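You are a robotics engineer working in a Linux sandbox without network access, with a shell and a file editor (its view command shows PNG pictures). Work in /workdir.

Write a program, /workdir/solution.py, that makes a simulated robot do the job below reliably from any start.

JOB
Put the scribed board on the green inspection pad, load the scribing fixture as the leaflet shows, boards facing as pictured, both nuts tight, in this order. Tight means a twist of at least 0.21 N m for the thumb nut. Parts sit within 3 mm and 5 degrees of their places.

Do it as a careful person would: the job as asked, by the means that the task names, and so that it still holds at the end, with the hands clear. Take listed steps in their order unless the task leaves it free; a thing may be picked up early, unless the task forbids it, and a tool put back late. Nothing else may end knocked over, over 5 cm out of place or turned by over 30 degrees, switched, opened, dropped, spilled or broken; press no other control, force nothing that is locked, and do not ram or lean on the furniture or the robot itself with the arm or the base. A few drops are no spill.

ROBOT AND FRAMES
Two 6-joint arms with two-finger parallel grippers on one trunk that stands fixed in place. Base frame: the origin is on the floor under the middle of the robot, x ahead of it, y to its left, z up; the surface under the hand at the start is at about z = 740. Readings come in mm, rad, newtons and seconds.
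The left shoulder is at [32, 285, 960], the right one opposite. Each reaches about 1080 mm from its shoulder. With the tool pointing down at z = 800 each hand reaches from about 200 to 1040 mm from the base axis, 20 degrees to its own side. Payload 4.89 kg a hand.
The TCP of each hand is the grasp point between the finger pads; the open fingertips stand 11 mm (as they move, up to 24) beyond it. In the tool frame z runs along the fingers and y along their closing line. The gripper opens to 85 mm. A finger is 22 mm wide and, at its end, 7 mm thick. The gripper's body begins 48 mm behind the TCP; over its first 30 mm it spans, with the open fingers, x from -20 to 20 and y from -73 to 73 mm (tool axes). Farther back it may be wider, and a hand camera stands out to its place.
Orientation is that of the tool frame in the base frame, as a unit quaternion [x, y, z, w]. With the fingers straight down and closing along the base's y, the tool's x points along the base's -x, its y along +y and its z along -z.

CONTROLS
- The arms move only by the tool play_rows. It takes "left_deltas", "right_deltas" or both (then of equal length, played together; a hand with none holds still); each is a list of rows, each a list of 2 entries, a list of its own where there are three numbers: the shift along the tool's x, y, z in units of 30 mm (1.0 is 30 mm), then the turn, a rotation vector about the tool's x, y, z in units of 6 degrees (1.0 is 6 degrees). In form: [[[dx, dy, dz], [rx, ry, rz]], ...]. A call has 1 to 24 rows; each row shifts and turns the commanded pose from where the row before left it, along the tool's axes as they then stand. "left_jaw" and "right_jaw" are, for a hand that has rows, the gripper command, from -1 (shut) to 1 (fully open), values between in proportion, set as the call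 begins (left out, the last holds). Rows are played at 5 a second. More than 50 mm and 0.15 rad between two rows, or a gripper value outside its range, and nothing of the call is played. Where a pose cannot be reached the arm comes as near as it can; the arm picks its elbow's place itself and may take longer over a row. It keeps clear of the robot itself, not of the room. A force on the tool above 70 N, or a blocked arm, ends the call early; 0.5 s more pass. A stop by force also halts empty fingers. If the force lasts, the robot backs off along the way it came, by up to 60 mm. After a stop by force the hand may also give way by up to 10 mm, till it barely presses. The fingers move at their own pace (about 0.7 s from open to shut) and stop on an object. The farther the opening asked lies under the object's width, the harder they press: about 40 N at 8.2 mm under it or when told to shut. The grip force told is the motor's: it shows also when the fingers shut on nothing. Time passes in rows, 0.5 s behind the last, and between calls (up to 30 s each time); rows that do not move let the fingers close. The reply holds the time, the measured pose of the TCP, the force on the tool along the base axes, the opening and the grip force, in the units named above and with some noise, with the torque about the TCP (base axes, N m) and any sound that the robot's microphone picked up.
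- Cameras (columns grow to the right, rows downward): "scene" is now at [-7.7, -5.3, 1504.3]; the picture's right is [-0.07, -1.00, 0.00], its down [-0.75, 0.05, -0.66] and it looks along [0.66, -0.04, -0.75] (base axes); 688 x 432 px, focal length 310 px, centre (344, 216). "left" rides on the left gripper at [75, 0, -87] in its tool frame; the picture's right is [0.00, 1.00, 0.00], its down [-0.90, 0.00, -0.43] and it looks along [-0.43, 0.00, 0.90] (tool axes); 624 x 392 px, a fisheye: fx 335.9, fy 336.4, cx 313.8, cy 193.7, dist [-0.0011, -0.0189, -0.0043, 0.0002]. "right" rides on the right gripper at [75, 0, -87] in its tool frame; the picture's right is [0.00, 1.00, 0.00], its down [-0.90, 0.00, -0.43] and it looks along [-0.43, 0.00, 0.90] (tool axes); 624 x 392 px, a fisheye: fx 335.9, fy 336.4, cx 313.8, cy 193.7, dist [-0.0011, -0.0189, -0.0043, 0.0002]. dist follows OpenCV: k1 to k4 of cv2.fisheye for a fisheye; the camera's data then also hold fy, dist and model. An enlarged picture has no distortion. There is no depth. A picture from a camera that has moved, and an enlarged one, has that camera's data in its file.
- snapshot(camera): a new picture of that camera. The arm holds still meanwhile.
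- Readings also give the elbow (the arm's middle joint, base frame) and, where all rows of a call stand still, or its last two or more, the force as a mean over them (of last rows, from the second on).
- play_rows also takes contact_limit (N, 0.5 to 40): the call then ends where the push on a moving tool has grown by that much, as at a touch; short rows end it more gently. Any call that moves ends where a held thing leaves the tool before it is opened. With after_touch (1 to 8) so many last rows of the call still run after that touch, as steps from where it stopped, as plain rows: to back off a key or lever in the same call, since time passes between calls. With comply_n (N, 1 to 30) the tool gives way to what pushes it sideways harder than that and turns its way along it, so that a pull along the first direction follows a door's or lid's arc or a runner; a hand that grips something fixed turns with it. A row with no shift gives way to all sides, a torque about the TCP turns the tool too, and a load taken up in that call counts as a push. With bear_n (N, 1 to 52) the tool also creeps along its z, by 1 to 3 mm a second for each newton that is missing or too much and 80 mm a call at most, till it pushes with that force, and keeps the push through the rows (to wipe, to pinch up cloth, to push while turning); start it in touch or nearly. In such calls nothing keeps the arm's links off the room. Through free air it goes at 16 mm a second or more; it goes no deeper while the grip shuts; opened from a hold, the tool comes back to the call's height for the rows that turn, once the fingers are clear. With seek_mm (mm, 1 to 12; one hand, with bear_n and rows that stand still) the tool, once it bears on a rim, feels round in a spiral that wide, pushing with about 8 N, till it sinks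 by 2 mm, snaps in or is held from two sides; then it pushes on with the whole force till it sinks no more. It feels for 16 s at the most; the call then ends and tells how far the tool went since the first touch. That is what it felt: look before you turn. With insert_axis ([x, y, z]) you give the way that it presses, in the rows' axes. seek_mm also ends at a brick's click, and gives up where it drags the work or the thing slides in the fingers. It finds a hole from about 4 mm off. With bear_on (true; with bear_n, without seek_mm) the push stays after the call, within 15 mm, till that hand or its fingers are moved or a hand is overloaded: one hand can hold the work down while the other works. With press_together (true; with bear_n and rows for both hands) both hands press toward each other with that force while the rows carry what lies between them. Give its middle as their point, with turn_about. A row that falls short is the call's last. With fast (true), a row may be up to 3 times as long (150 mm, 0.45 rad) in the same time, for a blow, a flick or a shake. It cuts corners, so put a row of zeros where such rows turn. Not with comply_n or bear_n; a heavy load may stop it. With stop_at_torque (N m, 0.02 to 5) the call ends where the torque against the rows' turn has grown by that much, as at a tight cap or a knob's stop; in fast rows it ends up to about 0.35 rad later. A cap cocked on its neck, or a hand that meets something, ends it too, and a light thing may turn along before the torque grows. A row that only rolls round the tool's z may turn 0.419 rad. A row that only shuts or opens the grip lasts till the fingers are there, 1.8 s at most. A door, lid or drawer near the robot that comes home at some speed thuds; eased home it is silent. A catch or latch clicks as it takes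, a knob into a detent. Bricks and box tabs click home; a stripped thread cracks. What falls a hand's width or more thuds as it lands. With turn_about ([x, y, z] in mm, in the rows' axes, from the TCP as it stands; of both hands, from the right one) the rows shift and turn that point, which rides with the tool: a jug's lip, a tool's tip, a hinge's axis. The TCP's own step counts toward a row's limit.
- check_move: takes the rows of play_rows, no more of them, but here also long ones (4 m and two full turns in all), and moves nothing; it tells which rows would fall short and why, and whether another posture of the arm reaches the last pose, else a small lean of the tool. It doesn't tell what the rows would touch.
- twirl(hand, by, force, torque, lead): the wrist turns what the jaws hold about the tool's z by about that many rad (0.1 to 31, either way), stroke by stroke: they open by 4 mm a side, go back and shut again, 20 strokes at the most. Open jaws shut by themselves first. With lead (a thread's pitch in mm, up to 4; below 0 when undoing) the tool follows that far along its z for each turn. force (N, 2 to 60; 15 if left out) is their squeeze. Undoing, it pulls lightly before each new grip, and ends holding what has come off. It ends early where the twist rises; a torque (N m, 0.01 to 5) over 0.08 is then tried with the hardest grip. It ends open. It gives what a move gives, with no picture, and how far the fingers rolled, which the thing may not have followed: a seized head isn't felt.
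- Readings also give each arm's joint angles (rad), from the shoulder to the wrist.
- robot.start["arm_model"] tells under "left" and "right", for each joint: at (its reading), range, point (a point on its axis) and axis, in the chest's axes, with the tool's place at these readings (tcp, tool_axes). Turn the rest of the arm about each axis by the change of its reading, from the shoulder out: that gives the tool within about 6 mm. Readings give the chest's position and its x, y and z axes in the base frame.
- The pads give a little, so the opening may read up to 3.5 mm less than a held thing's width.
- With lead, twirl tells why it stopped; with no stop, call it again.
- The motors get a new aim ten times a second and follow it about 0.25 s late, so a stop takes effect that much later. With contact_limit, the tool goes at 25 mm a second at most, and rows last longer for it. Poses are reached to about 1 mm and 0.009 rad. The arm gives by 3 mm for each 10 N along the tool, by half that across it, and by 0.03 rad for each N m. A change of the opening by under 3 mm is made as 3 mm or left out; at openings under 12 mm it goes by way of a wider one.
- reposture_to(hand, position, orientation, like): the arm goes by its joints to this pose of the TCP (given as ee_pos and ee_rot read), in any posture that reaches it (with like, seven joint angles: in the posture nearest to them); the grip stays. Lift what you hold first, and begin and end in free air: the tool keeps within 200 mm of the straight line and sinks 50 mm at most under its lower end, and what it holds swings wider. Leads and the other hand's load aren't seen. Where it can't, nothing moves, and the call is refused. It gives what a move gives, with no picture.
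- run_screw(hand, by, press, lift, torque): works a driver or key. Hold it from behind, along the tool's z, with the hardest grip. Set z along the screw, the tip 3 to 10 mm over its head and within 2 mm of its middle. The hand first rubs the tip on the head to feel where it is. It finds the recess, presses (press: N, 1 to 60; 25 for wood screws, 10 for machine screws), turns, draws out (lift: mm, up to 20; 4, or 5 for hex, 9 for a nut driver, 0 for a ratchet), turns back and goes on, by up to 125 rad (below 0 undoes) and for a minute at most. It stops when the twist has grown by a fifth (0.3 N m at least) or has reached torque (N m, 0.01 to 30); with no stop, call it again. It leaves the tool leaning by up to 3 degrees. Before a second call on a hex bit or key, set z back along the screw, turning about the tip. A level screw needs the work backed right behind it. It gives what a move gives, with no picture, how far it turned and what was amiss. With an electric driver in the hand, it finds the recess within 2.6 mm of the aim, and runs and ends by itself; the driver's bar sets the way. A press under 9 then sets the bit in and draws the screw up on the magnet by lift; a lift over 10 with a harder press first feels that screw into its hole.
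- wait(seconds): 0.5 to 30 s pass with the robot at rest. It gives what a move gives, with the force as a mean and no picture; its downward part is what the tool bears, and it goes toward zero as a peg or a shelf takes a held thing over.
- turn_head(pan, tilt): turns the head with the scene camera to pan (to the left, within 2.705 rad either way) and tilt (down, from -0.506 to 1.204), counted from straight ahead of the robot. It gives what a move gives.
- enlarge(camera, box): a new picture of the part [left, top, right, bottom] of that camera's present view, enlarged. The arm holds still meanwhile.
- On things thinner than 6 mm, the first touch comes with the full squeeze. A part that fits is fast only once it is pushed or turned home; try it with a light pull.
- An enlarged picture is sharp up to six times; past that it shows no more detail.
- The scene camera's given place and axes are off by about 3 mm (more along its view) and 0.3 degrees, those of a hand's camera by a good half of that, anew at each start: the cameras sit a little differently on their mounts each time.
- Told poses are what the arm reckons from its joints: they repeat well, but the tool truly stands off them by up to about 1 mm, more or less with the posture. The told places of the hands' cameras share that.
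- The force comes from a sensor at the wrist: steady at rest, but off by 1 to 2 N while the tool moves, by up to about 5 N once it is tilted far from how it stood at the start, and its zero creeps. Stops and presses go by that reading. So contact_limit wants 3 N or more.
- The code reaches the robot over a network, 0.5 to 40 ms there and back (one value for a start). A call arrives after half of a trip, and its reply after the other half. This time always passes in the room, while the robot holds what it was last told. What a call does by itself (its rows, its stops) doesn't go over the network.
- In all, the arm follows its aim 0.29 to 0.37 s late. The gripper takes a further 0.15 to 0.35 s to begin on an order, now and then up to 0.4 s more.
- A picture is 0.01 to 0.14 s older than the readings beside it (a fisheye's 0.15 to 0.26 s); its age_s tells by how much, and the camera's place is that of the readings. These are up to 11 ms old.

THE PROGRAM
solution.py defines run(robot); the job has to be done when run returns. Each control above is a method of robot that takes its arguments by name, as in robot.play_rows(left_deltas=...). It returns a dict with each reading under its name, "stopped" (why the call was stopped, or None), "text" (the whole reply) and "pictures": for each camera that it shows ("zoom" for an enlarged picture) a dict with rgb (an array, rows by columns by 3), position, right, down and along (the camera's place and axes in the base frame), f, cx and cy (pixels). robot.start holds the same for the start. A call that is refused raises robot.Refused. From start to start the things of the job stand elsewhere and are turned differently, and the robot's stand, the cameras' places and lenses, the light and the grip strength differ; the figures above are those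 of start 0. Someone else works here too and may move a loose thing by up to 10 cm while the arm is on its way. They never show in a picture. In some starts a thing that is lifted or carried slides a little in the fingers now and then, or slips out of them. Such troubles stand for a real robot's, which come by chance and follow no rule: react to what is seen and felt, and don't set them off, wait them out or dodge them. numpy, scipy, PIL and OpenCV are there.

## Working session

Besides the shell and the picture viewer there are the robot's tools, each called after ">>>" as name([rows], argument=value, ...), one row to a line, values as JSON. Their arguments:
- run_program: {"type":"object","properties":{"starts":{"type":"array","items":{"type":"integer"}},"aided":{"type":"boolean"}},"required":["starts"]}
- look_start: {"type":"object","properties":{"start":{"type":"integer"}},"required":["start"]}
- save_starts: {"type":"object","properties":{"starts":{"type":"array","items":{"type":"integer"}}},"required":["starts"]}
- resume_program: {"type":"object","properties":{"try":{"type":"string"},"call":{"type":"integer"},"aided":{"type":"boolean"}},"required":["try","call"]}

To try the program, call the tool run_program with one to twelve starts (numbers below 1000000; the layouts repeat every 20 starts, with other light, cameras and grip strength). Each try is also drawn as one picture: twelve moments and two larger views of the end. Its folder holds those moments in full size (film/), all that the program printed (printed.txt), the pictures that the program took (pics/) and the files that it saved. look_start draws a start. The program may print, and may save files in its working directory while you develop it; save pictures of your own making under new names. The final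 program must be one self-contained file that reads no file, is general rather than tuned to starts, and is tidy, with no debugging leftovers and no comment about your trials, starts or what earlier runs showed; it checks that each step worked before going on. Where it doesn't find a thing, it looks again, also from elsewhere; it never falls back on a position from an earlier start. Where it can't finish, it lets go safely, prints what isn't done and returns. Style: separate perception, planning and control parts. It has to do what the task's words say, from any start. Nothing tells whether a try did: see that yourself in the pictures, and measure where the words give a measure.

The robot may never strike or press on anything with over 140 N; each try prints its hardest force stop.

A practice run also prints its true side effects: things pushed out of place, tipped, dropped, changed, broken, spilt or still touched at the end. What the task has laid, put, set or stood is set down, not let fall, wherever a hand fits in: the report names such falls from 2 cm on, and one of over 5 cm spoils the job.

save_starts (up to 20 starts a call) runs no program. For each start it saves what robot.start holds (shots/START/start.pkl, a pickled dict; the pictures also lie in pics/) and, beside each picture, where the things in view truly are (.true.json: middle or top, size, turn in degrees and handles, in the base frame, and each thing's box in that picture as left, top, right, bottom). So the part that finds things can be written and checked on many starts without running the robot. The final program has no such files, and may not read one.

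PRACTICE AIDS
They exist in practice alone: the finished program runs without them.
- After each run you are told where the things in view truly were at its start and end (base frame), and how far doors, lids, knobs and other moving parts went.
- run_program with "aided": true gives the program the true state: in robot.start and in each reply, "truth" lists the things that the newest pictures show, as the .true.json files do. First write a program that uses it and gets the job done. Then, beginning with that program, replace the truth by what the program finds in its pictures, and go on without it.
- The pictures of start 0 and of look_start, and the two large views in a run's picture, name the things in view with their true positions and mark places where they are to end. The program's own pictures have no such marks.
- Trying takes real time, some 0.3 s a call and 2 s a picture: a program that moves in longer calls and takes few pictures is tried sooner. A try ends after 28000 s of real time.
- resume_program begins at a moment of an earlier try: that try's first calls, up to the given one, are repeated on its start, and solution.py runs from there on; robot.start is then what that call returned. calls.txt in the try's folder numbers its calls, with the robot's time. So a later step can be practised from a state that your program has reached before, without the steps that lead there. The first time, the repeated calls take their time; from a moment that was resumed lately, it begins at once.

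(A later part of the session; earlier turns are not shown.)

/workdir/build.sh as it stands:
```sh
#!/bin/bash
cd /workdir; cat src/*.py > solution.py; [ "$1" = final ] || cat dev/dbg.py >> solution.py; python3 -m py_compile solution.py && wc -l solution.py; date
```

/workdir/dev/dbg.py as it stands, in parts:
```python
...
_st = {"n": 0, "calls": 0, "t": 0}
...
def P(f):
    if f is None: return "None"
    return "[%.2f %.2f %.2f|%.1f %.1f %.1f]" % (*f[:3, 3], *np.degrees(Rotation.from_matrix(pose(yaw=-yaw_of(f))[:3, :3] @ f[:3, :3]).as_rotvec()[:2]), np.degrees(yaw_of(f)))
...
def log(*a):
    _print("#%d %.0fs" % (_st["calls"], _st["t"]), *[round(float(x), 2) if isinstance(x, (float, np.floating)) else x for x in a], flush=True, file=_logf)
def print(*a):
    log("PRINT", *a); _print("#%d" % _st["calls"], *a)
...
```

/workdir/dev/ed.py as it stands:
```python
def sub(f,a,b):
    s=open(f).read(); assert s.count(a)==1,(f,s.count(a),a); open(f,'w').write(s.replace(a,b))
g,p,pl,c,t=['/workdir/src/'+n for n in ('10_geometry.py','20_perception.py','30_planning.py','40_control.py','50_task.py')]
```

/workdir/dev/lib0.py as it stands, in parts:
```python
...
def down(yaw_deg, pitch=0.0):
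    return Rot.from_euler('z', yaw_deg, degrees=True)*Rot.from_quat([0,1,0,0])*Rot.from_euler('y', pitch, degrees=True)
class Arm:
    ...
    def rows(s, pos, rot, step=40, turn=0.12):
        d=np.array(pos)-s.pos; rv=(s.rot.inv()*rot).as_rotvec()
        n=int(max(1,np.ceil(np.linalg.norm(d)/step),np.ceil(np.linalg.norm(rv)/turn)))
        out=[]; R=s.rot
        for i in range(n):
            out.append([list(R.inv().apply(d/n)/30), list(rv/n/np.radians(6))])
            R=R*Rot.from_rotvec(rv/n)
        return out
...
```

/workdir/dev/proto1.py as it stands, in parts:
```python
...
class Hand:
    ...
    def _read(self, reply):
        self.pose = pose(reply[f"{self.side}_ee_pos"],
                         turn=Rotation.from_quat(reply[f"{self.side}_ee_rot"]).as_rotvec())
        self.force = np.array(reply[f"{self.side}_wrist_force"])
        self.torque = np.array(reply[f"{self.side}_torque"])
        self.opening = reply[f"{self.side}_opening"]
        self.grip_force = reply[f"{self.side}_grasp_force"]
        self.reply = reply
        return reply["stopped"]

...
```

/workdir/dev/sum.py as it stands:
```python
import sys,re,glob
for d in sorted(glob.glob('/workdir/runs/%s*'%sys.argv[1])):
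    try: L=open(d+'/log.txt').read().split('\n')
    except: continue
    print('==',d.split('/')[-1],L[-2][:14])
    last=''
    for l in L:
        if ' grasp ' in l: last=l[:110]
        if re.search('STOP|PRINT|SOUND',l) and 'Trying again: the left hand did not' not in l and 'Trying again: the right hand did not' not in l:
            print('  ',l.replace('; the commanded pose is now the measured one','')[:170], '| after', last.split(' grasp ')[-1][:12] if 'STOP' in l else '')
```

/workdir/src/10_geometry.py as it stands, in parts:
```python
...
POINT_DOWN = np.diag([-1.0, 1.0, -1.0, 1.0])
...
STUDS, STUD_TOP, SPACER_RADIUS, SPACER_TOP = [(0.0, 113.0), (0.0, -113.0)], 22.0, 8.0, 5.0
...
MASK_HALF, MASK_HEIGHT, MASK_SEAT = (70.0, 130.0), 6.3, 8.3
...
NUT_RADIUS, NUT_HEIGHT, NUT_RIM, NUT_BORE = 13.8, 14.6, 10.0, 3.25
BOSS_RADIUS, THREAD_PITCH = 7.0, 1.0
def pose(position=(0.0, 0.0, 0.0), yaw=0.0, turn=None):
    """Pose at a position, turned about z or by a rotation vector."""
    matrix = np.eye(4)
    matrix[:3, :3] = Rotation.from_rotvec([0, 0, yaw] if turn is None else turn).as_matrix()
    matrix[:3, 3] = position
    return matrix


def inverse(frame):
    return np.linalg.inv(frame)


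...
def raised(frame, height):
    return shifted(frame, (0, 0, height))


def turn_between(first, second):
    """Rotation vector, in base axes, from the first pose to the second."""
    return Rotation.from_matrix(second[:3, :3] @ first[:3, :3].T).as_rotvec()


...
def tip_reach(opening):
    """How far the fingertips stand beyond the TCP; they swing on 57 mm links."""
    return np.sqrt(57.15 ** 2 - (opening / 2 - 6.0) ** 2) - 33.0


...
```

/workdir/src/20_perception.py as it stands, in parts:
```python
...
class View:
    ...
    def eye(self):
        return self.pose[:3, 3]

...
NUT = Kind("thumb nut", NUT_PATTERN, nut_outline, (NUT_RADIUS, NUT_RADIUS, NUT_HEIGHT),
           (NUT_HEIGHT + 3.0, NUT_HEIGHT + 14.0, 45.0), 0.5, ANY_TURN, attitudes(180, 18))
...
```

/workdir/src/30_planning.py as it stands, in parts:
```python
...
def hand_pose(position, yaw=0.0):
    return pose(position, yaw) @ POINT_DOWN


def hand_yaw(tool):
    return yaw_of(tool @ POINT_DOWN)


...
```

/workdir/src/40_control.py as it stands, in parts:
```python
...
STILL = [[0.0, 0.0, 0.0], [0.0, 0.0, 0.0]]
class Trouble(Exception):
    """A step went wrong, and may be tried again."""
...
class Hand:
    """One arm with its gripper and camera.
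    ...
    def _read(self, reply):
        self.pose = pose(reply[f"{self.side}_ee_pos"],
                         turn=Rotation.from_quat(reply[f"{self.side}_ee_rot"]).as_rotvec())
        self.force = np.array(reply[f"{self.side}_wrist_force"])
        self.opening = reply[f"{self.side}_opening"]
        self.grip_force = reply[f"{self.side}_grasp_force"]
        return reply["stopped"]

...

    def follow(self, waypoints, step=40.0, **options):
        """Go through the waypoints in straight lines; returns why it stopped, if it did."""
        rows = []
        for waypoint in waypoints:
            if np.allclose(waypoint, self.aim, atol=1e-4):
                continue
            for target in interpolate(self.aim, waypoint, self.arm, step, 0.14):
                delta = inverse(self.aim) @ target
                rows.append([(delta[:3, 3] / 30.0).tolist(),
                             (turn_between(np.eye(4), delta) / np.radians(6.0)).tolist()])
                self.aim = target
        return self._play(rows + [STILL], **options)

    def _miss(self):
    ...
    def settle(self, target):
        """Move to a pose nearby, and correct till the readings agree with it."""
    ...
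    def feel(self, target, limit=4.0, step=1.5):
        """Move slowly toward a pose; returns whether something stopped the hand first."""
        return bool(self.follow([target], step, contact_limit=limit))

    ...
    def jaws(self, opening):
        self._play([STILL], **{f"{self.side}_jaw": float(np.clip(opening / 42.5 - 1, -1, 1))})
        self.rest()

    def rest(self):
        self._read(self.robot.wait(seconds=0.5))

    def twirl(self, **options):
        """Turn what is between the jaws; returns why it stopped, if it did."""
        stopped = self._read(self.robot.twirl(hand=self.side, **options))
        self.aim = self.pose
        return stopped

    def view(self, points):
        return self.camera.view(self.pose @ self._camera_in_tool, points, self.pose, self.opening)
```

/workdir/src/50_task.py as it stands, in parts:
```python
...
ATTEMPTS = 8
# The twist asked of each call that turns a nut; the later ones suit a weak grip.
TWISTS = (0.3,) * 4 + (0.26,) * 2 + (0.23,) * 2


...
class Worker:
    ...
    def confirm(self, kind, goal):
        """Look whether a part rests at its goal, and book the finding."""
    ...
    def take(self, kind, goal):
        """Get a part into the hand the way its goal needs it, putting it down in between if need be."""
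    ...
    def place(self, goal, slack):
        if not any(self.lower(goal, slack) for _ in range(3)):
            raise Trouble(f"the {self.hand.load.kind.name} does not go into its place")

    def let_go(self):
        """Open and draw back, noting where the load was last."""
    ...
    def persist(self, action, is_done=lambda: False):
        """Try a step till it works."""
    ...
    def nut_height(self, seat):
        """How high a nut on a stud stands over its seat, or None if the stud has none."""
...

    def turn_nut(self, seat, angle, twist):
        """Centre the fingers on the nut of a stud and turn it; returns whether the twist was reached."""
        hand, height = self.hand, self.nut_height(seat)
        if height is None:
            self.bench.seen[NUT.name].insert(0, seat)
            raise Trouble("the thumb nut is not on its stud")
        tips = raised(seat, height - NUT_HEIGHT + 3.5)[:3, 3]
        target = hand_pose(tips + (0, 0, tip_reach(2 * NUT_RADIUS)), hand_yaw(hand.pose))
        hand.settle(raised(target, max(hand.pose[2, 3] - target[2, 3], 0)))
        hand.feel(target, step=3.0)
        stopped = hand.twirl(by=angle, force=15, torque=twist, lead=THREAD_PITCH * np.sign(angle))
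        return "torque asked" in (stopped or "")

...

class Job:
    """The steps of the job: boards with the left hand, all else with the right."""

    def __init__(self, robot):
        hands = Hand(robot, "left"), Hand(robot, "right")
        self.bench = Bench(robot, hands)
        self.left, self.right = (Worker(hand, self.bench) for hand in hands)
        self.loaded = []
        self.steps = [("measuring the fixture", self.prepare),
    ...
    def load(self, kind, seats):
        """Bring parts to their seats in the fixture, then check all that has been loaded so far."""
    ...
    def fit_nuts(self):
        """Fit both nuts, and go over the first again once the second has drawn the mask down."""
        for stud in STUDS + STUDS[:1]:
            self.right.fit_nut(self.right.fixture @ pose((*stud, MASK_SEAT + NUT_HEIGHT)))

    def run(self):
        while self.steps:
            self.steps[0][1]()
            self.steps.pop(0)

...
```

```bash
cd /workdir && cut -c1-200 runs/031_start35/printed.txt | head -120
```

```text
twirl None [665.2, -132.5, 800.0] Tz  0.0 open 41.3 0.1 j7 134.8 (-14.0, 780.0)
back None [665.2, -132.3, 799.9] Tz  0.01 open 41.3 0.1 j7 -93.0 (-14.0, 780.0)
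shut None [665.0, -132.3, 800.0] Tz  0.02 open 28.2 21.2 j7 -93.0 (-14.0, 780.0)
turn 0 None [665.0, -132.3, 800.0] Tz (0.06, 0.02) 0.01 open 28.2 20.7 j7 -86.9 (-20.0, 780.0)
turn 1 None [665.0, -132.3, 800.0] Tz (0.04, 0.02) 0.0 open 28.2 21.2 j7 -80.9 (-26.0, 780.0)
turn 2 None [665.1, -132.3, 800.0] Tz (0.07, 0.04) 0.04 open 27.5 20.9 j7 -75.0 (-31.0, 780.0)
turn 3 None [665.1, -132.3, 799.9] Tz (0.08, 0.04) 0.01 open 27.5 20.3 j7 -69.0 (-37.0, 780.0)
turn 4 None [665.2, -132.3, 799.9] Tz (0.08, 0.04) 0.04 open 27.5 20.8 j7 -63.2 (-43.0, 780.0)
turn 5 None [665.3, -132.3, 799.9] Tz (0.02, -0.01) -0.03 open 27.2 21.0 j7 -57.2 (-44.0, 780.0)
turn 6 None [665.3, -132.4, 799.9] Tz (0.09, 0.05) 0.01 open 26.9 20.8 j7 -51.1 (-45.0, 779.0)
turn 7 None [665.3, -132.4, 799.9] Tz (0.06, 0.0) -0.01 open 26.9 20.4 j7 -45.1 (-51.0, 779.0)
turn 8 None [665.3, -132.4, 799.9] Tz (0.09, 0.04) 0.04 open 26.9 20.9 j7 -39.2 (-56.0, 779.0)
turn 9 None [665.4, -132.4, 799.9] Tz (0.08, 0.05) 0.05 open 26.9 21.1 j7 -33.1 (-62.0, 779.0)
turn 10 None [665.4, -132.5, 799.9] Tz (0.09, 0.04) 0.03 open 26.9 21.2 j7 -27.3 (-68.0, 779.0)
turn 11 None [665.5, -132.5, 799.9] Tz (0.09, 0.04) -0.01 open 26.9 20.3 j7 -21.0 (-74.0, 779.0)
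turn 12 None [665.5, -132.5, 799.8] Tz (0.1, 0.03) 0.01 open 26.9 20.9 j7 -15.1 (-80.0, 779.0)
turn 13 None [665.6, -132.5, 799.8] Tz (0.12, 0.05) 0.02 open 26.9 21.4 j7 -8.9 (-86.0, 779.0)
turn 14 None [665.6, -132.6, 799.8] Tz (0.12, 0.09) 0.05 open 26.9 20.6 j7 -3.0 (-91.0, 779.0)
turn 15 None [665.7, -132.6, 799.8] Tz (0.12, 0.06) 0.04 open 26.2 20.5 j7 2.8 (-97.0, 779.0)
turn 16 None [665.6, -132.7, 799.7] Tz (0.14, 0.07) 0.04 open 26.2 21.4 j7 9.1 (-103.0, 779.0)
turn 17 None [665.6, -132.7, 799.7] Tz (0.13, 0.04) 0.03 open 26.2 21.0 j7 15.1 (-109.0, 779.0)
turn 18 None [665.6, -132.8, 799.7] Tz (0.16, 0.07) 0.06 open 26.9 20.9 j7 20.9 (-115.0, 779.0)
turn 19 None [665.6, -132.9, 799.6] Tz (0.2, 0.08) 0.06 open 26.9 20.9 j7 27.1 (-121.0, 779.0)
turn 20 None [665.6, -133.0, 799.6] Tz (0.2, 0.11) 0.05 open 26.9 21.1 j7 32.9 (-126.0, 779.0)
turn 21 None [665.5, -133.0, 799.6] Tz (0.21, 0.11) 0.07 open 26.9 20.7 j7 38.8 (-132.0, 779.0)
turn 22 None [665.5, -133.1, 799.6] Tz (0.21, 0.14) 0.08 open 26.9 20.9 j7 44.8 (-138.0, 779.0)
turn 23 None [665.5, -133.1, 799.6] Tz (0.27, 0.15) 0.1 open 26.9 20.5 j7 51.0 (-144.0, 779.0)
turn 24 None [665.4, -133.1, 799.5] Tz (0.3, 0.19) 0.1 open 26.9 20.2 j7 57.0 (-149.0, 779.0)
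turn 25 None [665.3, -133.1, 799.5] Tz (0.3, 0.19) 0.13 open 26.9 21.0 j7 62.7 (-154.0, 779.0)
turn 26 None [664.6, -132.2, 799.2] Tz (0.21, 0.11) 0.09 open 27.5 21.1 j7 68.7 (-155.0, 779.0)
turn 27 None [664.8, -132.5, 799.2] Tz (0.16, 0.11) 0.09 open 28.2 21.1 j7 74.7 (-155.0, 779.0)
turn 28 None [664.6, -132.3, 799.1] Tz (0.07, 0.06) 0.04 open 28.2 20.6 j7 80.9 (-155.0, 779.0)
turn 29 None [664.8, -132.4, 799.1] Tz (0.05, 0.02) -0.02 open 27.5 20.7 j7 86.9 (-155.0, 779.0)
turn 30 None [664.9, -132.4, 799.1] Tz (-0.03, -0.05) -0.05 open 27.2 20.7 j7 92.9 (-155.0, 779.0)
turn 31 None [664.8, -132.3, 799.2] Tz (0.16, 0.1) 0.11 open 26.9 20.9 j7 98.8 (-156.0, 779.0)
turn 32 None [664.8, -132.2, 799.2] Tz (0.32, 0.18) 0.15 open 26.9 20.7 j7 104.7 (-160.0, 779.0)
turn 33 None [664.9, -132.1, 799.1] Tz (0.23, 0.17) 0.11 open 27.5 20.3 j7 110.7 (-160.0, 779.0)
turn 34 None [664.9, -132.1, 799.1] Tz (0.12, 0.12) 0.06 open 28.2 20.9 j7 116.8 (-160.0, 779.0)
turn 35 None [665.0, -132.1, 799.5] Tz (0.1, 0.07) 0.02 open 28.2 21.0 j7 123.0 (-161.0, 779.0)
turn 36 None [665.1, -132.1, 800.1] Tz (0.06, 0.04) 0.0 open 27.5 20.5 j7 128.9 (-161.0, 779.0)
turn 37 None [665.1, -132.2, 800.4] Tz (-0.03, -0.05) -0.05 open 27.2 20.8 j7 135.0 (-160.0, 779.0)
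turn 38 None [665.3, -132.0, 800.4] Tz (0.16, 0.15) 0.06 open 26.9 20.4 j7 140.7 (-161.0, 779.0)
turn 39 None [665.4, -132.1, 800.1] Tz (0.23, 0.13) 0.09 open 27.5 21.3 j7 146.8 (-161.0, 779.0)
turn 40 None [665.4, -132.1, 800.0] Tz (0.19, 0.13) 0.09 open 28.2 20.8 j7 153.0 (-162.0, 779.0)
turn 41 None [665.5, -132.2, 799.9] Tz (0.12, 0.03) -0.03 open 28.2 20.8 j7 159.0 (-162.0, 779.0)
turn 42 None [665.5, -132.3, 799.9] Tz (0.07, 0.05) 0.0 open 27.5 21.0 j7 165.0 (-162.0, 779.0)
turn 43 None [665.6, -132.3, 799.8] Tz (-0.01, -0.09) -0.08 open 27.2 20.5 j7 171.0 (-161.0, 779.0)
```

```bash
cd /workdir && cat dev/ed.py && rm -rf src_bak_2 && cp -r src src_bak_2 && grep -rhoE "grasp_force: [0-9]{2}\.[0-9]" runs/*/printed.txt | sort | uniq -c | sort -k3 -n | head -30; grep -n "range" start0/*.json start0/*.txt 2>/dev/null | head; python3 - <<'EOF'
import pickle
s=pickle.load(open('/workdir/shots/0/start.pkl','rb'))
print(s['arm_model']['right']['range'])
print([k for k in s])
EOF
```

```text
def sub(f,a,b):
    s=open(f).read(); assert s.count(a)==1,(f,s.count(a),a); open(f,'w').write(s.replace(a,b))
g,p,pl,c,t=['/workdir/src/'+n for n in ('10_geometry.py','20_perception.py','30_planning.py','40_control.py','50_task.py')]
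[[-2.96706, 2.96706], [-1.65806, 1.95477], [0.0, 0.0], [0.03491, 2.86234], [-1.15192, 4.76475], [-2.96706, 2.96706], [-3.05433, 3.05433]]
['stopped', 'text', 'time_s', 'left_ee_pos', 'left_ee_rot', 'left_wrist_force', 'left_torque', 'left_opening', 'left_grasp_force', 'left_joint angles', 'left_elbow', 'right_ee_pos', 'right_ee_rot', 'right_wrist_force', 'right_torque', 'right_opening', 'right_grasp_force', 'right_joint angles', 'right_elbow', 'chest position', 'chest axes', 'head pan, tilt', 'pictures', 'arm_model']
```

```bash
cd /workdir && python3 - <<'EOF'
import sys; sys.path.insert(0,'dev')
from ed import *
sub(c,'''        self.opening = reply[f"{self.side}_opening"]
''','''        self.torque = np.array(reply[f"{self.side}_torque"])
        self.opening = reply[f"{self.side}_opening"]
''')
sub(c,'''                delta = inverse(self.aim) @ target
                rows.append([(delta[:3, 3] / 30.0).tolist(),
                             (turn_between(np.eye(4), delta) / np.radians(6.0)).tolist()])
                self.aim = target
        return self._play(rows + [STILL], **options)
''','''                rows.append(self._row_to(target))
        return self._play(rows + [STILL], **options)
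''')
sub(c,'''    def follow(self, waypoints''','''    def _row_to(self, target):
        delta, self.aim = inverse(self.aim) @ target, target
        return [(delta[:3, 3] / 30.0).tolist(), (turn_between(np.eye(4), delta) / np.radians(6.0)).tolist()]

    def follow(self, waypoints''')
sub(c,'''    def view(self, points):
        return self.camera''','''    def wring(self, angle, enough):
        """Grip hard and turn by small steps, till the twist is enough; returns the greatest twist felt."""
        self.rest()
        opening, zero, greatest = self.opening, self.torque, 0.0
        self.jaws(0)
        for _ in range(int(angle / 0.07)):
            if greatest >= enough or self._play([self._row_to(self.aim @ pose(yaw=0.07))]):
                break
            greatest = max(greatest, (zero - self.torque) @ self.pose[:3, 2])
        self.jaws(opening)
        return greatest

    def view(self, points):
        return self.camera''')
sub(t,'''# The twist asked of each call that turns a nut; the later ones suit a weak grip.
TWISTS = (0.3,) * 4 + (0.26,) * 2 + (0.23,) * 2
''','''# Twists in N m: where running a nut down ends, what its last firm turn aims at, and the least that will do.
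RUN_TWIST, FIRM_TWIST, TIGHT_TWIST = 0.3, 0.34, 0.25
# The last firm turn takes the fingers over two of the knurl's flats, should they slip.
FIRM_TURN = 1.3
''')
s=open(t).read()
a=s.index('    def turn_nut(self'); b=s.index('class Job:')
s=s[:a]+'''    def straddle_nut(self, seat, yaw=None):
        """Centre the open fingers on the nut of a stud; returns how high it stands over its seat."""
        hand, height = self.hand, self.nut_height(seat)
        if height is None:
            self.bench.seen[NUT.name].insert(0, seat)
            raise Trouble("the thumb nut is not on its stud")
        tips = raised(seat, height - NUT_HEIGHT + 3.5)[:3, 3]
        target = hand_pose(tips + (0, 0, tip_reach(2 * NUT_RADIUS)), hand_yaw(hand.pose) if yaw is None else yaw)
        hand.settle(raised(target, max(hand.pose[2, 3] - target[2, 3], 0)))
        hand.feel(target, step=3.0)
        return height

    def spin_nut(self, angle, twist=RUN_TWIST):
        return self.hand.twirl(by=angle, force=15, torque=twist, lead=np.copysign(THREAD_PITCH, angle))

    def is_tight(self, seat):
        """Give the nut on a stud a firm turn and measure the twist; one that binds above its seat is backed off."""
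        self.straddle_nut(seat, FIRM_TURN / 2)
        if self.hand.wring(FIRM_TURN, FIRM_TWIST) < TIGHT_TWIST:
            return False
        self.let_go()
        if self.confirm(NUT, seat):
            return True
        self.straddle_nut(seat)
        self.spin_nut(-2 * np.pi, 2 * RUN_TWIST)
        return False

    def tighten(self, seat):
        """Run the nut on a stud down till it is tight on its seat."""
        for _ in range(ATTEMPTS):
            nearly_down = self.straddle_nut(seat) < THREAD_PITCH
            if (self.spin_nut(15) or nearly_down) and self.is_tight(seat):
                return
        raise Trouble("the thumb nut does not come tight")

    def fit_nut(self, seat):
        def once():
            if self.nut_height(seat) is None:
                start = raised(seat, STUD_TOP - MASK_SEAT - 6.5)
                self.take(NUT, start)
                self.place(start, 4.0)
                self.hand.load = None
                self.spin_nut(9)
            self.tighten(seat)
        self.persist(once)


'''+s[b:]
open(t,'w').write(s)
sub(t,'''        """Fit both nuts, and go over the first again once the second has drawn the mask down."""
        for stud in STUDS + STUDS[:1]:
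            self.right.fit_nut(self.right.fixture @ pose((*stud, MASK_SEAT + NUT_HEIGHT)))
''','''        """Fit both nuts, and go over the first again once the second has drawn the mask down."""
        worker = self.right
        seats = [worker.fixture @ pose((*stud, MASK_SEAT + NUT_HEIGHT)) for stud in STUDS]
        for seat in seats:
            worker.fit_nut(seat)
        if not worker.persist(lambda: worker.is_tight(seats[0])):
            worker.fit_nut(seats[0])
''')
s=open('dev/dbg.py').read()
s+='''
_play = Hand._play
def play(self, rows, **k):
    r = _play(self, rows, **k)
    if "wring" in _st: _st["wring"].append((round(float(self.torque[2]), 2), self.opening))
    return r
Hand._play = play
_wring = Hand.wring
def _nutyaw(self):
    self.robot.snapshot(camera="right") if _st.get("truth") is not None else None
    return [t["yaw"] for t in _st.get("truth") or [] if "nut" in t["name"] and np.linalg.norm(np.array(t["centre"][:2]) - self.pose[:2, 3]) < 10]
def wring(self, *a):
    before = _nutyaw(self); _st["wring"] = []; z = self.torque[2]
    r = _wring(self, *a); w = _st.pop("wring")
    log("wring", r, "zero", z, "yaw", before, _nutyaw(self), "grip", _st.get("grip"), [x[0] for x in w[1:-1]], P(self.pose @ POINT_DOWN))
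    return r
Hand.wring = wring
_read = Hand._read
def read(self, reply):
    r = _read(self, reply)
    if self.grip_force > 5: _st["grip"] = self.grip_force
    return r
Hand._read = read
'''
open('dev/dbg.py','w').write(s)
EOF
./build.sh
```

```text
2154 solution.py
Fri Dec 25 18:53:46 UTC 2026
```

>>> run_program(starts=[20,27,35,37,26,31], aided=true)

```text
start 20: the program ran to its end; ended at 1070 s after 545 calls; force stops 0; side effects: none; picture: runs/032_start20/film.png
truly, at the start (base frame, mm): scribed board middle [629.0, -20.0, 765.0], turned -90.0 degrees; green inspection pad top [515.0, -20.0, 742.0], turned 90.0 degrees; small copper board middle [677.0, 386.0, 759.0], turned -113.0 degrees; small copper board middle [650.0, 328.0, 759.0], turned 63.0 degrees; small copper board middle [623.0, 270.0, 759.0], turned -118.0 degrees; small copper board middle [611.0, 416.0, 759.0], turned 68.0 degrees; small copper board middle [585.0, 358.0, 759.0], turned -114.0 degrees; small copper board middle [558.0, 300.0, 759.0], turned 62.0 degrees; window mask middle [794.0, -439.0, 755.0], turned -45.0 degrees; locating pin middle [546.0, -193.0, 766.0], turned 66.0 degrees; locating pin middle [528.0, -234.0, 766.0], turned 66.0 degrees; thumb nut middle [719.0, -244.0, 747.0], turned -32.0 degrees; thumb nut middle [540.0, -125.0, 747.0], turned 10.0 degrees; feed plate middle [617.0, 343.0, 749.0], turned -115.0 degrees; pin holder middle [517.0, -259.0, 748.0], turned -114.0 degrees; leaflet middle [879.0, -12.0, 873.0], turned -90.0 degrees
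truly, at the end (base frame, mm): scribed board middle [515.0, -21.0, 743.0], turned -89.0 degrees; green inspection pad top [515.0, -20.0, 742.0], turned 90.0 degrees; small copper board middle [629.0, 44.0, 765.0], turned -90.0 degrees; small copper board middle [629.0, -84.0, 765.0], turned -90.0 degrees; small copper board middle [629.0, -20.0, 765.0], turned -90.0 degrees; small copper board middle [701.0, 44.0, 765.0], turned -90.0 degrees; small copper board middle [701.0, -20.0, 765.0], turned -90.0 degrees; small copper board middle [701.0, -84.0, 765.0], turned -90.0 degrees; window mask middle [665.0, -20.0, 780.0], turned 90.0 degrees; locating pin middle [717.0, -133.0, 776.0], turned 66.0 degrees; locating pin middle [613.0, 93.0, 776.0], turned 66.0 degrees; thumb nut middle [665.0, -133.0, 779.0], turned -124.0 degrees; thumb nut middle [665.0, 93.0, 779.0], turned -107.0 degrees; pin holder middle [517.0, -259.0, 748.0], turned -114.0 degrees; feed plate middle [617.0, 343.0, 749.0], turned -115.0 degrees

start 27: the program ran to its end; ended at 1133 s after 595 calls; force stops 0; side effects: none; picture: runs/032_start27/film.png
truly, at the start (base frame, mm): scribed board middle [679.0, 80.0, 765.0], turned -90.0 degrees; green inspection pad top [565.0, 80.0, 742.0], turned 90.0 degrees; small copper board middle [621.0, 441.0, 759.0], turned -62.0 degrees; small copper board middle [649.0, 384.0, 759.0], turned 114.0 degrees; small copper board middle [677.0, 326.0, 759.0], turned -67.0 degrees; small copper board middle [556.0, 410.0, 759.0], turned 119.0 degrees; small copper board middle [584.0, 352.0, 759.0], turned -63.0 degrees; small copper board middle [612.0, 295.0, 759.0], turned 113.0 degrees; window mask middle [805.0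, -306.0, 755.0], turned 90.0 degrees; locating pin middle [522.0, -81.0, 766.0], turned 75.0 degrees; locating pin middle [511.0, -125.0, 766.0], turned 75.0 degrees; thumb nut middle [694.0, -78.0, 747.0], turned -117.0 degrees; thumb nut middle [673.0, -297.0, 747.0], turned -16.0 degrees; pin holder middle [504.0, -151.0, 748.0], turned -105.0 degrees; feed plate middle [617.0, 368.0, 749.0], turned -64.0 degrees; leaflet middle [937.0, 78.0, 873.0], turned -91.0 degrees
truly, at the end (base frame, mm): scribed board middle [565.0, 79.0, 743.0], turned -89.0 degrees; green inspection pad top [565.0, 80.0, 742.0], turned 90.0 degrees; small copper board middle [751.0, 144.0, 765.0], turned -90.0 degrees; small copper board middle [679.0, 80.0, 765.0], turned -90.0 degrees; small copper board middle [679.0, 16.0, 765.0], turned -90.0 degrees; small copper board middle [751.0, 16.0, 765.0], turned -90.0 degrees; small copper board middle [751.0, 80.0, 765.0], turned -90.0 degrees; small copper board middle [679.0, 144.0, 765.0], turned -90.0 degrees; window mask middle [715.0, 80.0, 780.0], turned 90.0 degrees; locating pin middle [767.0, -33.0, 776.0], turned 75.0 degrees; locating pin middle [663.0, 193.0, 776.0], turned 76.0 degrees; thumb nut middle [715.0, 193.0, 779.0], turned 44.0 degrees; thumb nut middle [715.0, -33.0, 779.0], turned -100.0 degrees; feed plate middle [617.0, 368.0, 749.0], turned -64.0 degrees
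#370 Trying again: the window mask is not between the fingers

start 35: the program ran to its end; ended at 1250 s after 597 calls; force stops 0; side effects: none; picture: runs/032_start35/film.png
truly, at the start (base frame, mm): scribed board middle [629.0, -20.0, 765.0], turned -90.0 degrees; green inspection pad top [515.0, -20.0, 742.0], turned 90.0 degrees; small copper board middle [639.0, 376.0, 759.0], turned -85.0 degrees; small copper board middle [642.0, 312.0, 759.0], turned 91.0 degrees; small copper board middle [645.0, 248.0, 759.0], turned -90.0 degrees; small copper board middle [567.0, 372.0, 759.0], turned 96.0 degrees; small copper board middle [570.0, 308.0, 759.0], turned -86.0 degrees; small copper board middle [573.0, 244.0, 759.0], turned 90.0 degrees; window mask middle [761.0, -375.0, 755.0], turned -98.0 degrees; locating pin middle [562.0, -221.0, 766.0], turned 84.0 degrees; locating pin middle [558.0, -266.0, 766.0], turned 84.0 degrees; thumb nut middle [490.0, -242.0, 747.0], turned -59.0 degrees; thumb nut middle [585.0, -372.0, 747.0], turned -86.0 degrees; pin holder middle [555.0, -293.0, 748.0], turned -96.0 degrees; feed plate middle [606.0, 310.0, 749.0], turned -87.0 degrees
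truly, at the end (base frame, mm): scribed board middle [515.0, -19.0, 743.0], turned -90.0 degrees; green inspection pad top [515.0, -20.0, 742.0], turned 90.0 degrees; small copper board middle [629.0, -20.0, 765.0], turned -90.0 degrees; small copper board middle [629.0, -84.0, 765.0], turned -90.0 degrees; small copper board middle [701.0, -84.0, 765.0], turned -90.0 degrees; small copper board middle [629.0, 44.0, 765.0], turned -90.0 degrees; small copper board middle [701.0, 44.0, 765.0], turned -90.0 degrees; small copper board middle [701.0, -20.0, 765.0], turned -90.0 degrees; window mask middle [665.0, -19.0, 780.0], turned -90.0 degrees; locating pin middle [717.0, -133.0, 776.0], turned 84.0 degrees; locating pin middle [613.0, 93.0, 776.0], turned 84.0 degrees; thumb nut middle [665.0, 93.0, 779.0], turned -157.0 degrees; thumb nut middle [665.0, -133.0, 779.0], turned -156.0 degrees; pin holder middle [555.0, -292.0, 748.0], turned -96.0 degrees; feed plate middle [606.0, 310.0, 749.0], turned -87.0 degrees
#403 Trying again: the thumb nut is no longer where it was

start 37: the program ran to its end; ended at 1101 s after 544 calls; force stops 0; side effects: none; picture: runs/032_start37/film.png
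truly, at the start (base frame, mm): scribed board middle [679.0, 30.0, 765.0], turned -90.0 degrees; green inspection pad top [565.0, 30.0, 742.0], turned 90.0 degrees; small copper board middle [757.0, 416.0, 759.0], turned -106.0 degrees; small copper board middle [738.0, 355.0, 759.0], turned 70.0 degrees; small copper board middle [718.0, 294.0, 759.0], turned -111.0 degrees; small copper board middle [689.0, 438.0, 759.0], turned 75.0 degrees; small copper board middle [669.0, 377.0, 759.0], turned -107.0 degrees; small copper board middle [649.0, 316.0, 759.0], turned 69.0 degrees; window mask middle [847.0, -331.0, 755.0], turned 138.0 degrees; locating pin middle [620.0, -172.0, 766.0], turned 102.0 degrees; locating pin middle [630.0, -216.0, 766.0], turned 102.0 degrees; thumb nut middle [538.0, -170.0, 747.0], turned 89.0 degrees; thumb nut middle [604.0, -56.0, 747.0], turned -163.0 degrees; feed plate middle [703.0, 366.0, 749.0], turned -108.0 degrees; pin holder middle [635.0, -242.0, 748.0], turned -78.0 degrees
truly, at the end (base frame, mm): scribed board middle [565.0, 29.0, 743.0], turned -90.0 degrees; green inspection pad top [565.0, 30.0, 742.0], turned 90.0 degrees; small copper board middle [751.0, 94.0, 765.0], turned -90.0 degrees; small copper board middle [679.0, -34.0, 765.0], turned -90.0 degrees; small copper board middle [679.0, 94.0, 765.0], turned -90.0 degrees; small copper board middle [679.0, 30.0, 765.0], turned -90.0 degrees; small copper board middle [751.0, 30.0, 765.0], turned -90.0 degrees; small copper board middle [751.0, -34.0, 765.0], turned -90.0 degrees; window mask middle [715.0, 30.0, 780.0], turned 90.0 degrees; locating pin middle [767.0, -83.0, 776.0], turned 102.0 degrees; locating pin middle [663.0, 143.0, 776.0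], turned 101.0 degrees; thumb nut middle [715.0, -83.0, 779.0], turned 8.0 degrees; thumb nut middle [715.0, 143.0, 779.0], turned 95.0 degrees; feed plate middle [703.0, 366.0, 749.0], turned -108.0 degrees; pin holder middle [635.0, -242.0, 748.0], turned -78.0 degrees

start 26: the program ran to its end; ended at 1084 s after 544 calls; force stops 0; side effects: none; picture: runs/032_start26/film.png
truly, at the start (base frame, mm): scribed board middle [679.0, 30.0, 765.0], turned -90.0 degrees; green inspection pad top [565.0, 30.0, 742.0], turned 90.0 degrees; small copper board middle [648.0, 326.0, 759.0], turned -112.0 degrees; small copper board middle [622.0, 268.0, 759.0], turned 64.0 degrees; small copper board middle [596.0, 209.0, 759.0], turned -117.0 degrees; small copper board middle [582.0, 355.0, 759.0], turned 69.0 degrees; small copper board middle [556.0, 297.0, 759.0], turned -113.0 degrees; small copper board middle [530.0, 238.0, 759.0], turned 63.0 degrees; window mask middle [821.0, -336.0, 755.0], turned 59.0 degrees; locating pin middle [591.0, -163.0, 766.0], turned 94.0 degrees; locating pin middle [594.0, -208.0, 766.0], turned 94.0 degrees; thumb nut middle [533.0, -117.0, 747.0], turned -136.0 degrees; thumb nut middle [518.0, -229.0, 747.0], turned -21.0 degrees; feed plate middle [589.0, 282.0, 749.0], turned -114.0 degrees; pin holder middle [596.0, -235.0, 748.0], turned -86.0 degrees; leaflet middle [927.0, 53.0, 873.0], turned -87.0 degrees
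truly, at the end (base frame, mm): scribed board middle [565.0, 30.0, 743.0], turned -90.0 degrees; green inspection pad top [565.0, 30.0, 742.0], turned 90.0 degrees; small copper board middle [679.0, 30.0, 765.0], turned -90.0 degrees; small copper board middle [679.0, 94.0, 765.0], turned -90.0 degrees; small copper board middle [679.0, -34.0, 765.0], turned -90.0 degrees; small copper board middle [751.0, 30.0, 765.0], turned -90.0 degrees; small copper board middle [751.0, 94.0, 765.0], turned -90.0 degrees; small copper board middle [751.0, -34.0, 765.0], turned -90.0 degrees; window mask middle [715.0, 30.0, 780.0], turned 90.0 degrees; locating pin middle [767.0, -83.0, 776.0], turned 93.0 degrees; locating pin middle [663.0, 143.0, 776.0], turned 94.0 degrees; thumb nut middle [715.0, 143.0, 779.0], turned 116.0 degrees; thumb nut middle [715.0, -83.0, 779.0], turned -107.0 degrees; feed plate middle [589.0, 282.0, 749.0], turned -114.0 degrees; pin holder middle [596.0, -235.0, 748.0], turned -86.0 degrees

start 31: the program ran to its end; ended at 1152 s after 551 calls; force stops 0; side effects: none; picture: runs/032_start31/film.png
truly, at the start (base frame, mm): scribed board middle [729.0, -20.0, 765.0], turned -90.0 degrees; green inspection pad top [615.0, -20.0, 742.0], turned 90.0 degrees; small copper board middle [778.0, 362.0, 759.0], turned -77.0 degrees; small copper board middle [790.0, 300.0, 759.0], turned 99.0 degrees; small copper board middle [803.0, 237.0, 759.0], turned -82.0 degrees; small copper board middle [707.0, 349.0, 759.0], turned 104.0 degrees; small copper board middle [720.0, 286.0, 759.0], turned -78.0 degrees; small copper board middle [732.0, 223.0, 759.0], turned 98.0 degrees; window mask middle [846.0, -408.0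, 755.0], turned -76.0 degrees; locating pin middle [645.0, -198.0, 766.0], turned 90.0 degrees; locating pin middle [645.0, -243.0, 766.0], turned 90.0 degrees; thumb nut middle [588.0, -183.0, 747.0], turned -4.0 degrees; thumb nut middle [637.0, -395.0, 747.0], turned -110.0 degrees; pin holder middle [645.0, -270.0, 748.0], turned -90.0 degrees; feed plate middle [755.0, 293.0, 749.0], turned -79.0 degrees; leaflet middle [983.0, 37.0, 873.0], turned -93.0 degrees
truly, at the end (base frame, mm): scribed board middle [614.0, -20.0, 743.0], turned -90.0 degrees; green inspection pad top [615.0, -20.0, 742.0], turned 90.0 degrees; small copper board middle [729.0, -20.0, 765.0], turned -90.0 degrees; small copper board middle [729.0, 45.0, 765.0], turned -90.0 degrees; small copper board middle [801.0, 44.0, 765.0], turned -90.0 degrees; small copper board middle [729.0, -83.0, 765.0], turned -90.0 degrees; small copper board middle [801.0, -20.0, 765.0], turned -90.0 degrees; small copper board middle [801.0, -83.0, 765.0], turned -90.0 degrees; window mask middle [765.0, -20.0, 780.0], turned 90.0 degrees; locating pin middle [817.0, -133.0, 776.0], turned 90.0 degrees; locating pin middle [713.0, 93.0, 776.0], turned 90.0 degrees; thumb nut middle [765.0, 93.0, 779.0], turned -108.0 degrees; thumb nut middle [765.0, -133.0, 779.0], turned 107.0 degrees; pin holder middle [645.0, -269.0, 748.0], turned -90.0 degrees
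```

```bash
cd /workdir && python3 dev/sum.py 032; for d in runs/032*; do echo == $d; grep -hE "wring|twirl.*(asked|hard)" $d/log.txt | cut -c1-260; done
```

```text
== 032_start20 #544 1066s mea
== 032_start26 #543 1080s mea
== 032_start27 #594 1129s mea
   #370 484s PRINT Trying again: the window mask is not between the fingers | after 
== 032_start31 #550 1148s mea
== 032_start35 #597 1250s MIS
   #403 572s PRINT Trying again: the thumb nut is no longer where it was | after 
== 032_start37 #543 1098s mea
== runs/032_start20
#435 758s twirl {'by': 15, 'force': 15, 'torque': 0.3, 'lead': np.float64(1.0)} the twist at the wrist rose to the torque asked for [664.70 93.50 798.50|-0.1 -0.6 -71.0] ['fingers rolled: 6.72', 'strokes: 4']
#446 770s wring 0.36 zero 0.0 yaw [-106.0] [-106.0] grip 28.2 [0.36] [664.20 92.60 798.20|0.1 -0.0 33.5]
#490 1008s twirl {'by': 15, 'force': 15, 'torque': 0.3, 'lead': np.float64(1.0)} the twist at the wrist rose to the torque asked for [664.70 -133.10 799.10|0.2 -0.4 -40.9] ['fingers rolled: 5.986', 'strokes: 4']
#505 1022s wring 0.36 zero 0.0 yaw [-114.0] [-124.0] grip 27.3 [-0.05, 0.25, 0.32, 0.35, 0.37] [664.60 -133.20 799.00|0.1 -0.1 17.4]
#531 1049s wring 0.36 zero 0.0 yaw [-106.0] [-107.0] grip 27.5 [0.34, 0.27, 0.21, 0.18, 0.14, 0.07, -0.01, -0.05, 0.17, 0.36] [664.90 92.10 798.50|-0.1 -0.2 -2.9]
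== runs/032_start26
#429 763s twirl {'by': 15, 'force': 15, 'torque': 0.3, 'lead': np.float64(1.0)} the twist at the wrist rose to the torque asked for [714.60 143.60 797.60|-0.1 0.4 -61.8] ['fingers rolled: 6.493', 'strokes: 4']
#447 780s wring 0.46 zero -0.01 yaw [118.0] [117.0] grip 35.0 [0.31, 0.18, 0.2, 0.1, 0.0, -0.07, 0.17, 0.45] [715.60 143.30 799.80|0.0 0.3 4.8]
#496 1028s twirl {'by': 15, 'force': 15, 'torque': 0.3, 'lead': np.float64(1.0)} the twist at the wrist rose to the torque asked for [715.00 -82.80 799.60|0.3 -0.4 -30.5] ['fingers rolled: 5.829', 'strokes: 4']
#507 1038s wring 0.36 zero -0.02 yaw [-104.0] [-107.0] grip 35.1 [0.34] [714.90 -82.60 799.60|-0.1 0.0 33.4]
#530 1063s wring 0.38 zero 0.0 yaw [117.0] [116.0] grip 34.4 [0.3, 0.23, 0.18, 0.14, 0.05, -0.06, 0.13, 0.38] [714.70 143.70 799.60|-0.0 -0.1 5.4]
== runs/032_start27
#452 794s twirl {'by': 15, 'force': 15, 'torque': 0.3, 'lead': np.float64(1.0)} the twist at the wrist rose to the torque asked for [714.10 193.70 798.70|-0.1 0.2 8.6] ['fingers rolled: 6.283', 'strokes: 5']
#479 816s wring 0.36 zero 0.01 yaw [46.0] [45.0] grip 22.6 [0.25, 0.2, 0.17, 0.1, 0.05, -0.04, 0.26, 0.32, 0.28, 0.2, 0.21, 0.13, 0.13, 0.08, 0.01, 0.23, 0.37] [715.40 193.10 799.00|-0.1 -0.1 -30.7]
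#531 1065s twirl {'by': 15, 'force': 15, 'torque': 0.3, 'lead': np.float64(1.0)} it turns too hard, or the strokes slip, at about 0.22 N m [714.20 -32.20 799.50|-0.3 -0.2 -12.9] ['fingers rolled: 5.253', 'strokes: 4']
#549 1080s wring 0.36 zero 0.0 yaw [-70.0] [-100.0] grip 23.0 [0.23, 0.28, 0.29, 0.26, 0.31, 0.3, 0.34, 0.36] [715.20 -33.10 798.30|0.1 0.1 5.2]
#581 1112s wring 0.35 zero 0.01 yaw [45.0] [44.0] grip 22.7 [0.24, 0.21, 0.15, 0.12, 0.04, -0.04, 0.18, 0.33, 0.27, 0.24, 0.22, 0.16, 0.11, 0.08, 0.0, 0.17, 0.35] [715.30 193.20 799.10|0.0 -0.1 -30.9]
== runs/032_start31
#444 825s twirl {'by': 15, 'force': 15, 'torque': 0.3, 'lead': np.float64(1.0)} the twist at the wrist rose to the torque asked for [764.70 93.20 797.80|-0.3 -0.7 -44.4] ['fingers rolled: 6.161', 'strokes: 4']
#456 838s wring 0.5 zero -0.01 yaw [-105.0] [-108.0] grip 42.3 [0.5] [765.00 93.30 797.80|-0.2 -0.2 34.1]
#507 1096s twirl {'by': 15, 'force': 15, 'torque': 0.3, 'lead': np.float64(1.0)} the twist at the wrist rose to the torque asked for [764.10 -132.30 798.70|-0.2 -0.6 -21.4] ['fingers rolled: 5.358', 'strokes: 4']
#521 1110s wring 0.35 zero -0.01 yaw [122.0] [107.0] grip 41.9 [0.28, 0.25, 0.31, 0.34] [765.30 -132.40 797.60|-0.4 -0.2 22.0]
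#537 1130s wring 0.54 zero -0.01 yaw [-108.0] [-108.0] grip 41.0 [0.53] [765.00 94.00 797.40|0.3 0.0 33.2]
== runs/032_start35
#474 900s wring 0.36 zero 0.0 yaw [-154.0] [-156.0] grip 20.9 [0.03, -0.03, 0.19, 0.32, 0.25, 0.23, 0.19, 0.17, 0.1, 0.07, -0.02, 0.16, 0.35] [664.90 93.50 798.20|-0.2 -0.0 -14.4]
#520 1163s twirl {'by': 15, 'force': 15, 'torque': 0.3, 'lead': np.float64(1.0)} the twist at the wrist rose to the torque asked for [665.20 -133.10 798.10|-0.0 -0.3 -44.0] ['fingers rolled: 5.864', 'strokes: 5']
#548 1190s wring 0.27 zero 0.01 yaw [-154.0] [-156.0] grip 20.9 [0.03, -0.07, 0.22, 0.28, 0.25, 0.19, 0.15, 0.14, 0.09, 0.05, -0.02, 0.18, 0.28, 0.25, 0.2, 0.19, 0.14, 0.09] [663.90 -131.80 797.90|0.0 -0.0 -34.6]
#583 1228s wring 0.31 zero 0.01 yaw [-156.0] [-157.0] grip 20.6 [0.05, -0.01, 0.1, 0.32, 0.25, 0.22, 0.17, 0.15, 0.1, 0.06, 0.0, 0.1, 0.33, 0.26, 0.22, 0.19, 0.15, 0.11] [664.10 93.90 798.50|-0.3 -0.1 -34.8]
== runs/032_start37
#432 783s twirl {'by': 15, 'force': 15, 'torque': 0.3, 'lead': np.float64(1.0)} the twist at the wrist rose to the torque asked for [715.50 142.20 797.20|-0.1 0.4 -8.4] ['fingers rolled: 6.161', 'strokes: 5']
#446 795s wring 0.41 zero -0.02 yaw [99.0] [96.0] grip 22.4 [0.02, -0.01, 0.28, 0.39] [715.10 142.10 798.90|-0.2 0.0 21.6]
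#492 1039s twirl {'by': 15, 'force': 15, 'torque': 0.3, 'lead': np.float64(1.0)} the twist at the wrist rose to the torque asked for [715.20 -83.90 799.30|-0.0 0.5 -60.6] ['fingers rolled: 6.737', 'strokes: 4']
#510 1057s wring 0.36 zero -0.03 yaw [11.0] [8.0] grip 21.7 [0.14, 0.14, 0.09, 0.07, 0.02, -0.07, 0.22, 0.33] [714.70 -83.80 799.40|-0.3 0.0 5.7]
#530 1080s wring 0.35 zero -0.04 yaw [96.0] [95.0] grip 23.2 [0.05, 0.04, 0.15, 0.27, 0.3] [714.00 142.40 797.90|-0.4 -0.2 17.2]
```

```bash
cd /workdir && grep -n -B6 -A12 "not between" runs/032_start27/log.txt | cut -c1-230; echo; grep -n -B7 -A12 "no longer" runs/032_start35/log.txt | cut -c1-230; tail -3 runs/032_start35/log.txt | cut -c1-200; grep -c MISS runs/032*/log.txt
```

```text
124-#355 461s checkpoint
125-#359 465s recognise nut [ 681. -290.] 30 ['[673.38 -296.82 753.04|1.6 12.4 1.2] 0.87'] cpu 1.86
126-#359 465s recognise mask [ 820. -302.] 120.0 ['[806.05 -305.85 745.81|-0.1 0.1 -0.3] 1.00'] cpu 0.71
127-#359 465s grasp window mask [806.05 -305.85 745.81|0.0 0.0 -0.3] -> [806.05 -305.85 772.96|0.0 0.0 89.7] dz 27.15 [12.0, 24.0, 0.0] ov -0.0 cpu 0.04
128-#363 474s measure mask [806.92 -305.86 746.63|0.1 -0.0 -0.6] rel [0.87 -0.00 0.82|0.1 -0.0 -0.2] [0.62, 0.63] tool [-0.17 -0.30 -58.67|0.1 -0.1 -90.1] open 23.5
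129-#368 481s feel False [ 0.08 -0.34  0.22] [0.5 0.3 0.8]
130:#370 484s PRINT Trying again: the window mask is not between the fingers
131-#370 484s checkpoint
132-#376 492s measure mask None rel None [0.0, 0.1] tool None open 10.8
133-#376 492s checkpoint
134-#382 499s recognise nut [ 673. -297.] 30 ['[673.34 -296.89 754.03|-3.6 7.9 -1.3] 0.99'] cpu 0.05
135-#382 499s recognise mask [ 806. -306.] 120.0 ['[808.31 -350.06 746.21|-0.0 0.1 -0.3] 1.00'] cpu 0.72
136-#382 499s grasp window mask [808.31 -350.06 746.21|0.0 0.0 -0.3] -> [808.31 -350.06 773.36|0.0 0.0 89.7] dz 27.15 [12.0, 24.0, 0.0] ov -0.0 cpu 0.04
137-#386 506s measure mask [808.41 -349.99 746.71|0.1 0.0 -0.3] rel [0.09 0.08 0.50|0.1 0.0 0.0] [1.0] tool [-0.19 0.16 -60.09|0.1 0.2 -90.3] open 24.4
138-#388 511s feel False [-0.11  0.39 -0.06] [ 0.  -0.4  0.7]
139-#392 515s measure mask [808.78 -349.89 763.99|0.3 0.0 -0.1] rel [0.38 0.30 -0.22|0.3 0.0 0.2] [1.0] tool [-0.09 -0.41 -27.31|0.3 0.2 -90.1] open 14.1
140-#395 523s measure mask [713.37 80.62 812.10|0.1 -0.3 0.5] rel [0.03 -0.21 0.11|0.0 -0.0 0.0] [0.95] tool [-0.31 -0.44 -27.21|0.3 0.2 -90.0] open 14.1
141-#399 533s feel False [ 0.55 -0.28  1.13] [0.  0.3 1.7]
142-#401 534s measure mask [715.76 79.54 772.20|0.4 -0.0 -0.0] rel [-0.02 -0.32 0.11|0.1 -0.1 0.0] [1.0] tool [-0.62 -0.42 -27.10|0.4 0.1 -90.0] open 14.1

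140-#393 556s measure nut None rel None [0.0, 0.0] tool None open 40.6
141-#393 556s measure nut None rel None [0.0, 0.0] tool None open 40.6
142-#393 556s checkpoint
143-#399 563s recognise holder [ 554. -292.] 110 ['[554.35 -291.54 755.82|-0.0 0.0 84.5] 1.00', '[545.18 -385.69 756.01|-0.0 -0.0 84.5] 0.48', '[601.44 -338.75 756.01|0.0 -0.0 139.3] 0.09', '[633.28 -247.86 755.99|0.0 0.0 106.1] 0
144-#399 563s recognise nut [ 489. -241.] 120.0 ['[489.49 -241.18 753.64|-1.3 -2.2 0.1] 0.82', '[585.67 -372.41 752.78|-1.2 2.6 0.0] 0.73'] cpu 3.46
145-#399 563s grasp thumb nut [489.49 -241.18 753.64|0.0 0.0 0.1] -> [489.49 -241.18 767.25|0.0 0.0 0.1] dz 13.62 [27.6, 39.6, 0.0] ov -0.0 cpu 0.11
146-#403 572s measure nut None rel None [0.0, 0.0] tool None open 40.0
147:#403 572s PRINT Trying again: the thumb nut is no longer where it was
148-#403 572s checkpoint
149-#409 581s measure nut None rel None [0.0, 0.0] tool None open 51.2
150-#409 581s measure nut None rel None [0.0, 0.0] tool None open 51.2
151-#409 581s measure nut None rel None [0.0, 0.0] tool None open 51.2
152-#409 581s checkpoint
153-#415 588s recognise holder [ 554. -292.] 110 ['[554.04 -291.76 756.10|0.0 0.0 84.4] 1.00', '[544.95 -386.37 756.01|-0.0 -0.0 84.5] 0.48', '[608.79 -269.56 755.99|0.0 0.0 143.2] 0.06', '[600.32 -337.65 756.00|0.0 -0.0 139.9] 0.
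154-#415 588s recognise nut [ 489. -241.] 120.0 ['[488.94 -185.03 754.64|0.0 1.3 3.4] 0.88', '[584.50 -372.15 754.11|-1.1 3.0 0.0] 0.71'] cpu 3.75
155-#415 588s grasp thumb nut [488.94 -185.03 754.64|0.0 0.0 3.4] -> [488.94 -185.03 768.25|0.0 0.0 -1.6] dz 13.62 [27.6, 39.6, 0.0] ov -0.0 cpu 0.17
156-#419 597s measure nut [489.54 -184.62 753.83|-0.1 -0.3 3.4] rel [0.62 0.37 -0.81|-0.1 -0.3 0.0] [0.87] tool [1.44 0.92 -36.78|-0.0 -0.2 5.1] open 39.7
157-#421 601s feel False [-0.24  0.22  0.16] [-0.1  0.5  0.1]
158-#425 605s measure nut [489.81 -183.60 771.89|-0.5 -0.4 -1.6] rel [0.54 1.14 0.16|-0.5 -0.4 -0.0] [0.91] tool [0.75 1.02 -13.71|-0.5 -0.3 -0.0] open 28.2
159-#427 610s measure nut [663.00 94.33 813.38|-0.4 -0.3 0.2] rel [0.13 -0.34 -0.12|-0.4 -0.4 -0.0] [0.91] tool [0.88 0.68 -13.82|-0.9 -0.7 -0.0] open 28.2
#594 1244s recognise pad [514. -20.] 120.0 ['[514.09 -20.16 741.76|-0.0 -0.0 0.1] 1.00'] cpu 0.07
#596 1246s measure board [514.31 -18.94 743.15|-0.0 -0.1 0.2] rel [0.23 1.22 -0.21|-0.0 -0.1 0.1] [1.0] tool [0.70 2.04 -58.36|-0.1 -0.0 0.1] open 85.1
#597 1250s MISS left [-2.6 -1.8 -1.7] [440.00 400.00 1100.00|-0.0 0.0 0.0]
runs/032_start20/log.txt:0
runs/032_start26/log.txt:4
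runs/032_start27/log.txt:1
runs/032_start31/log.txt:0
runs/032_start35/log.txt:4
runs/032_start37/log.txt:0
```

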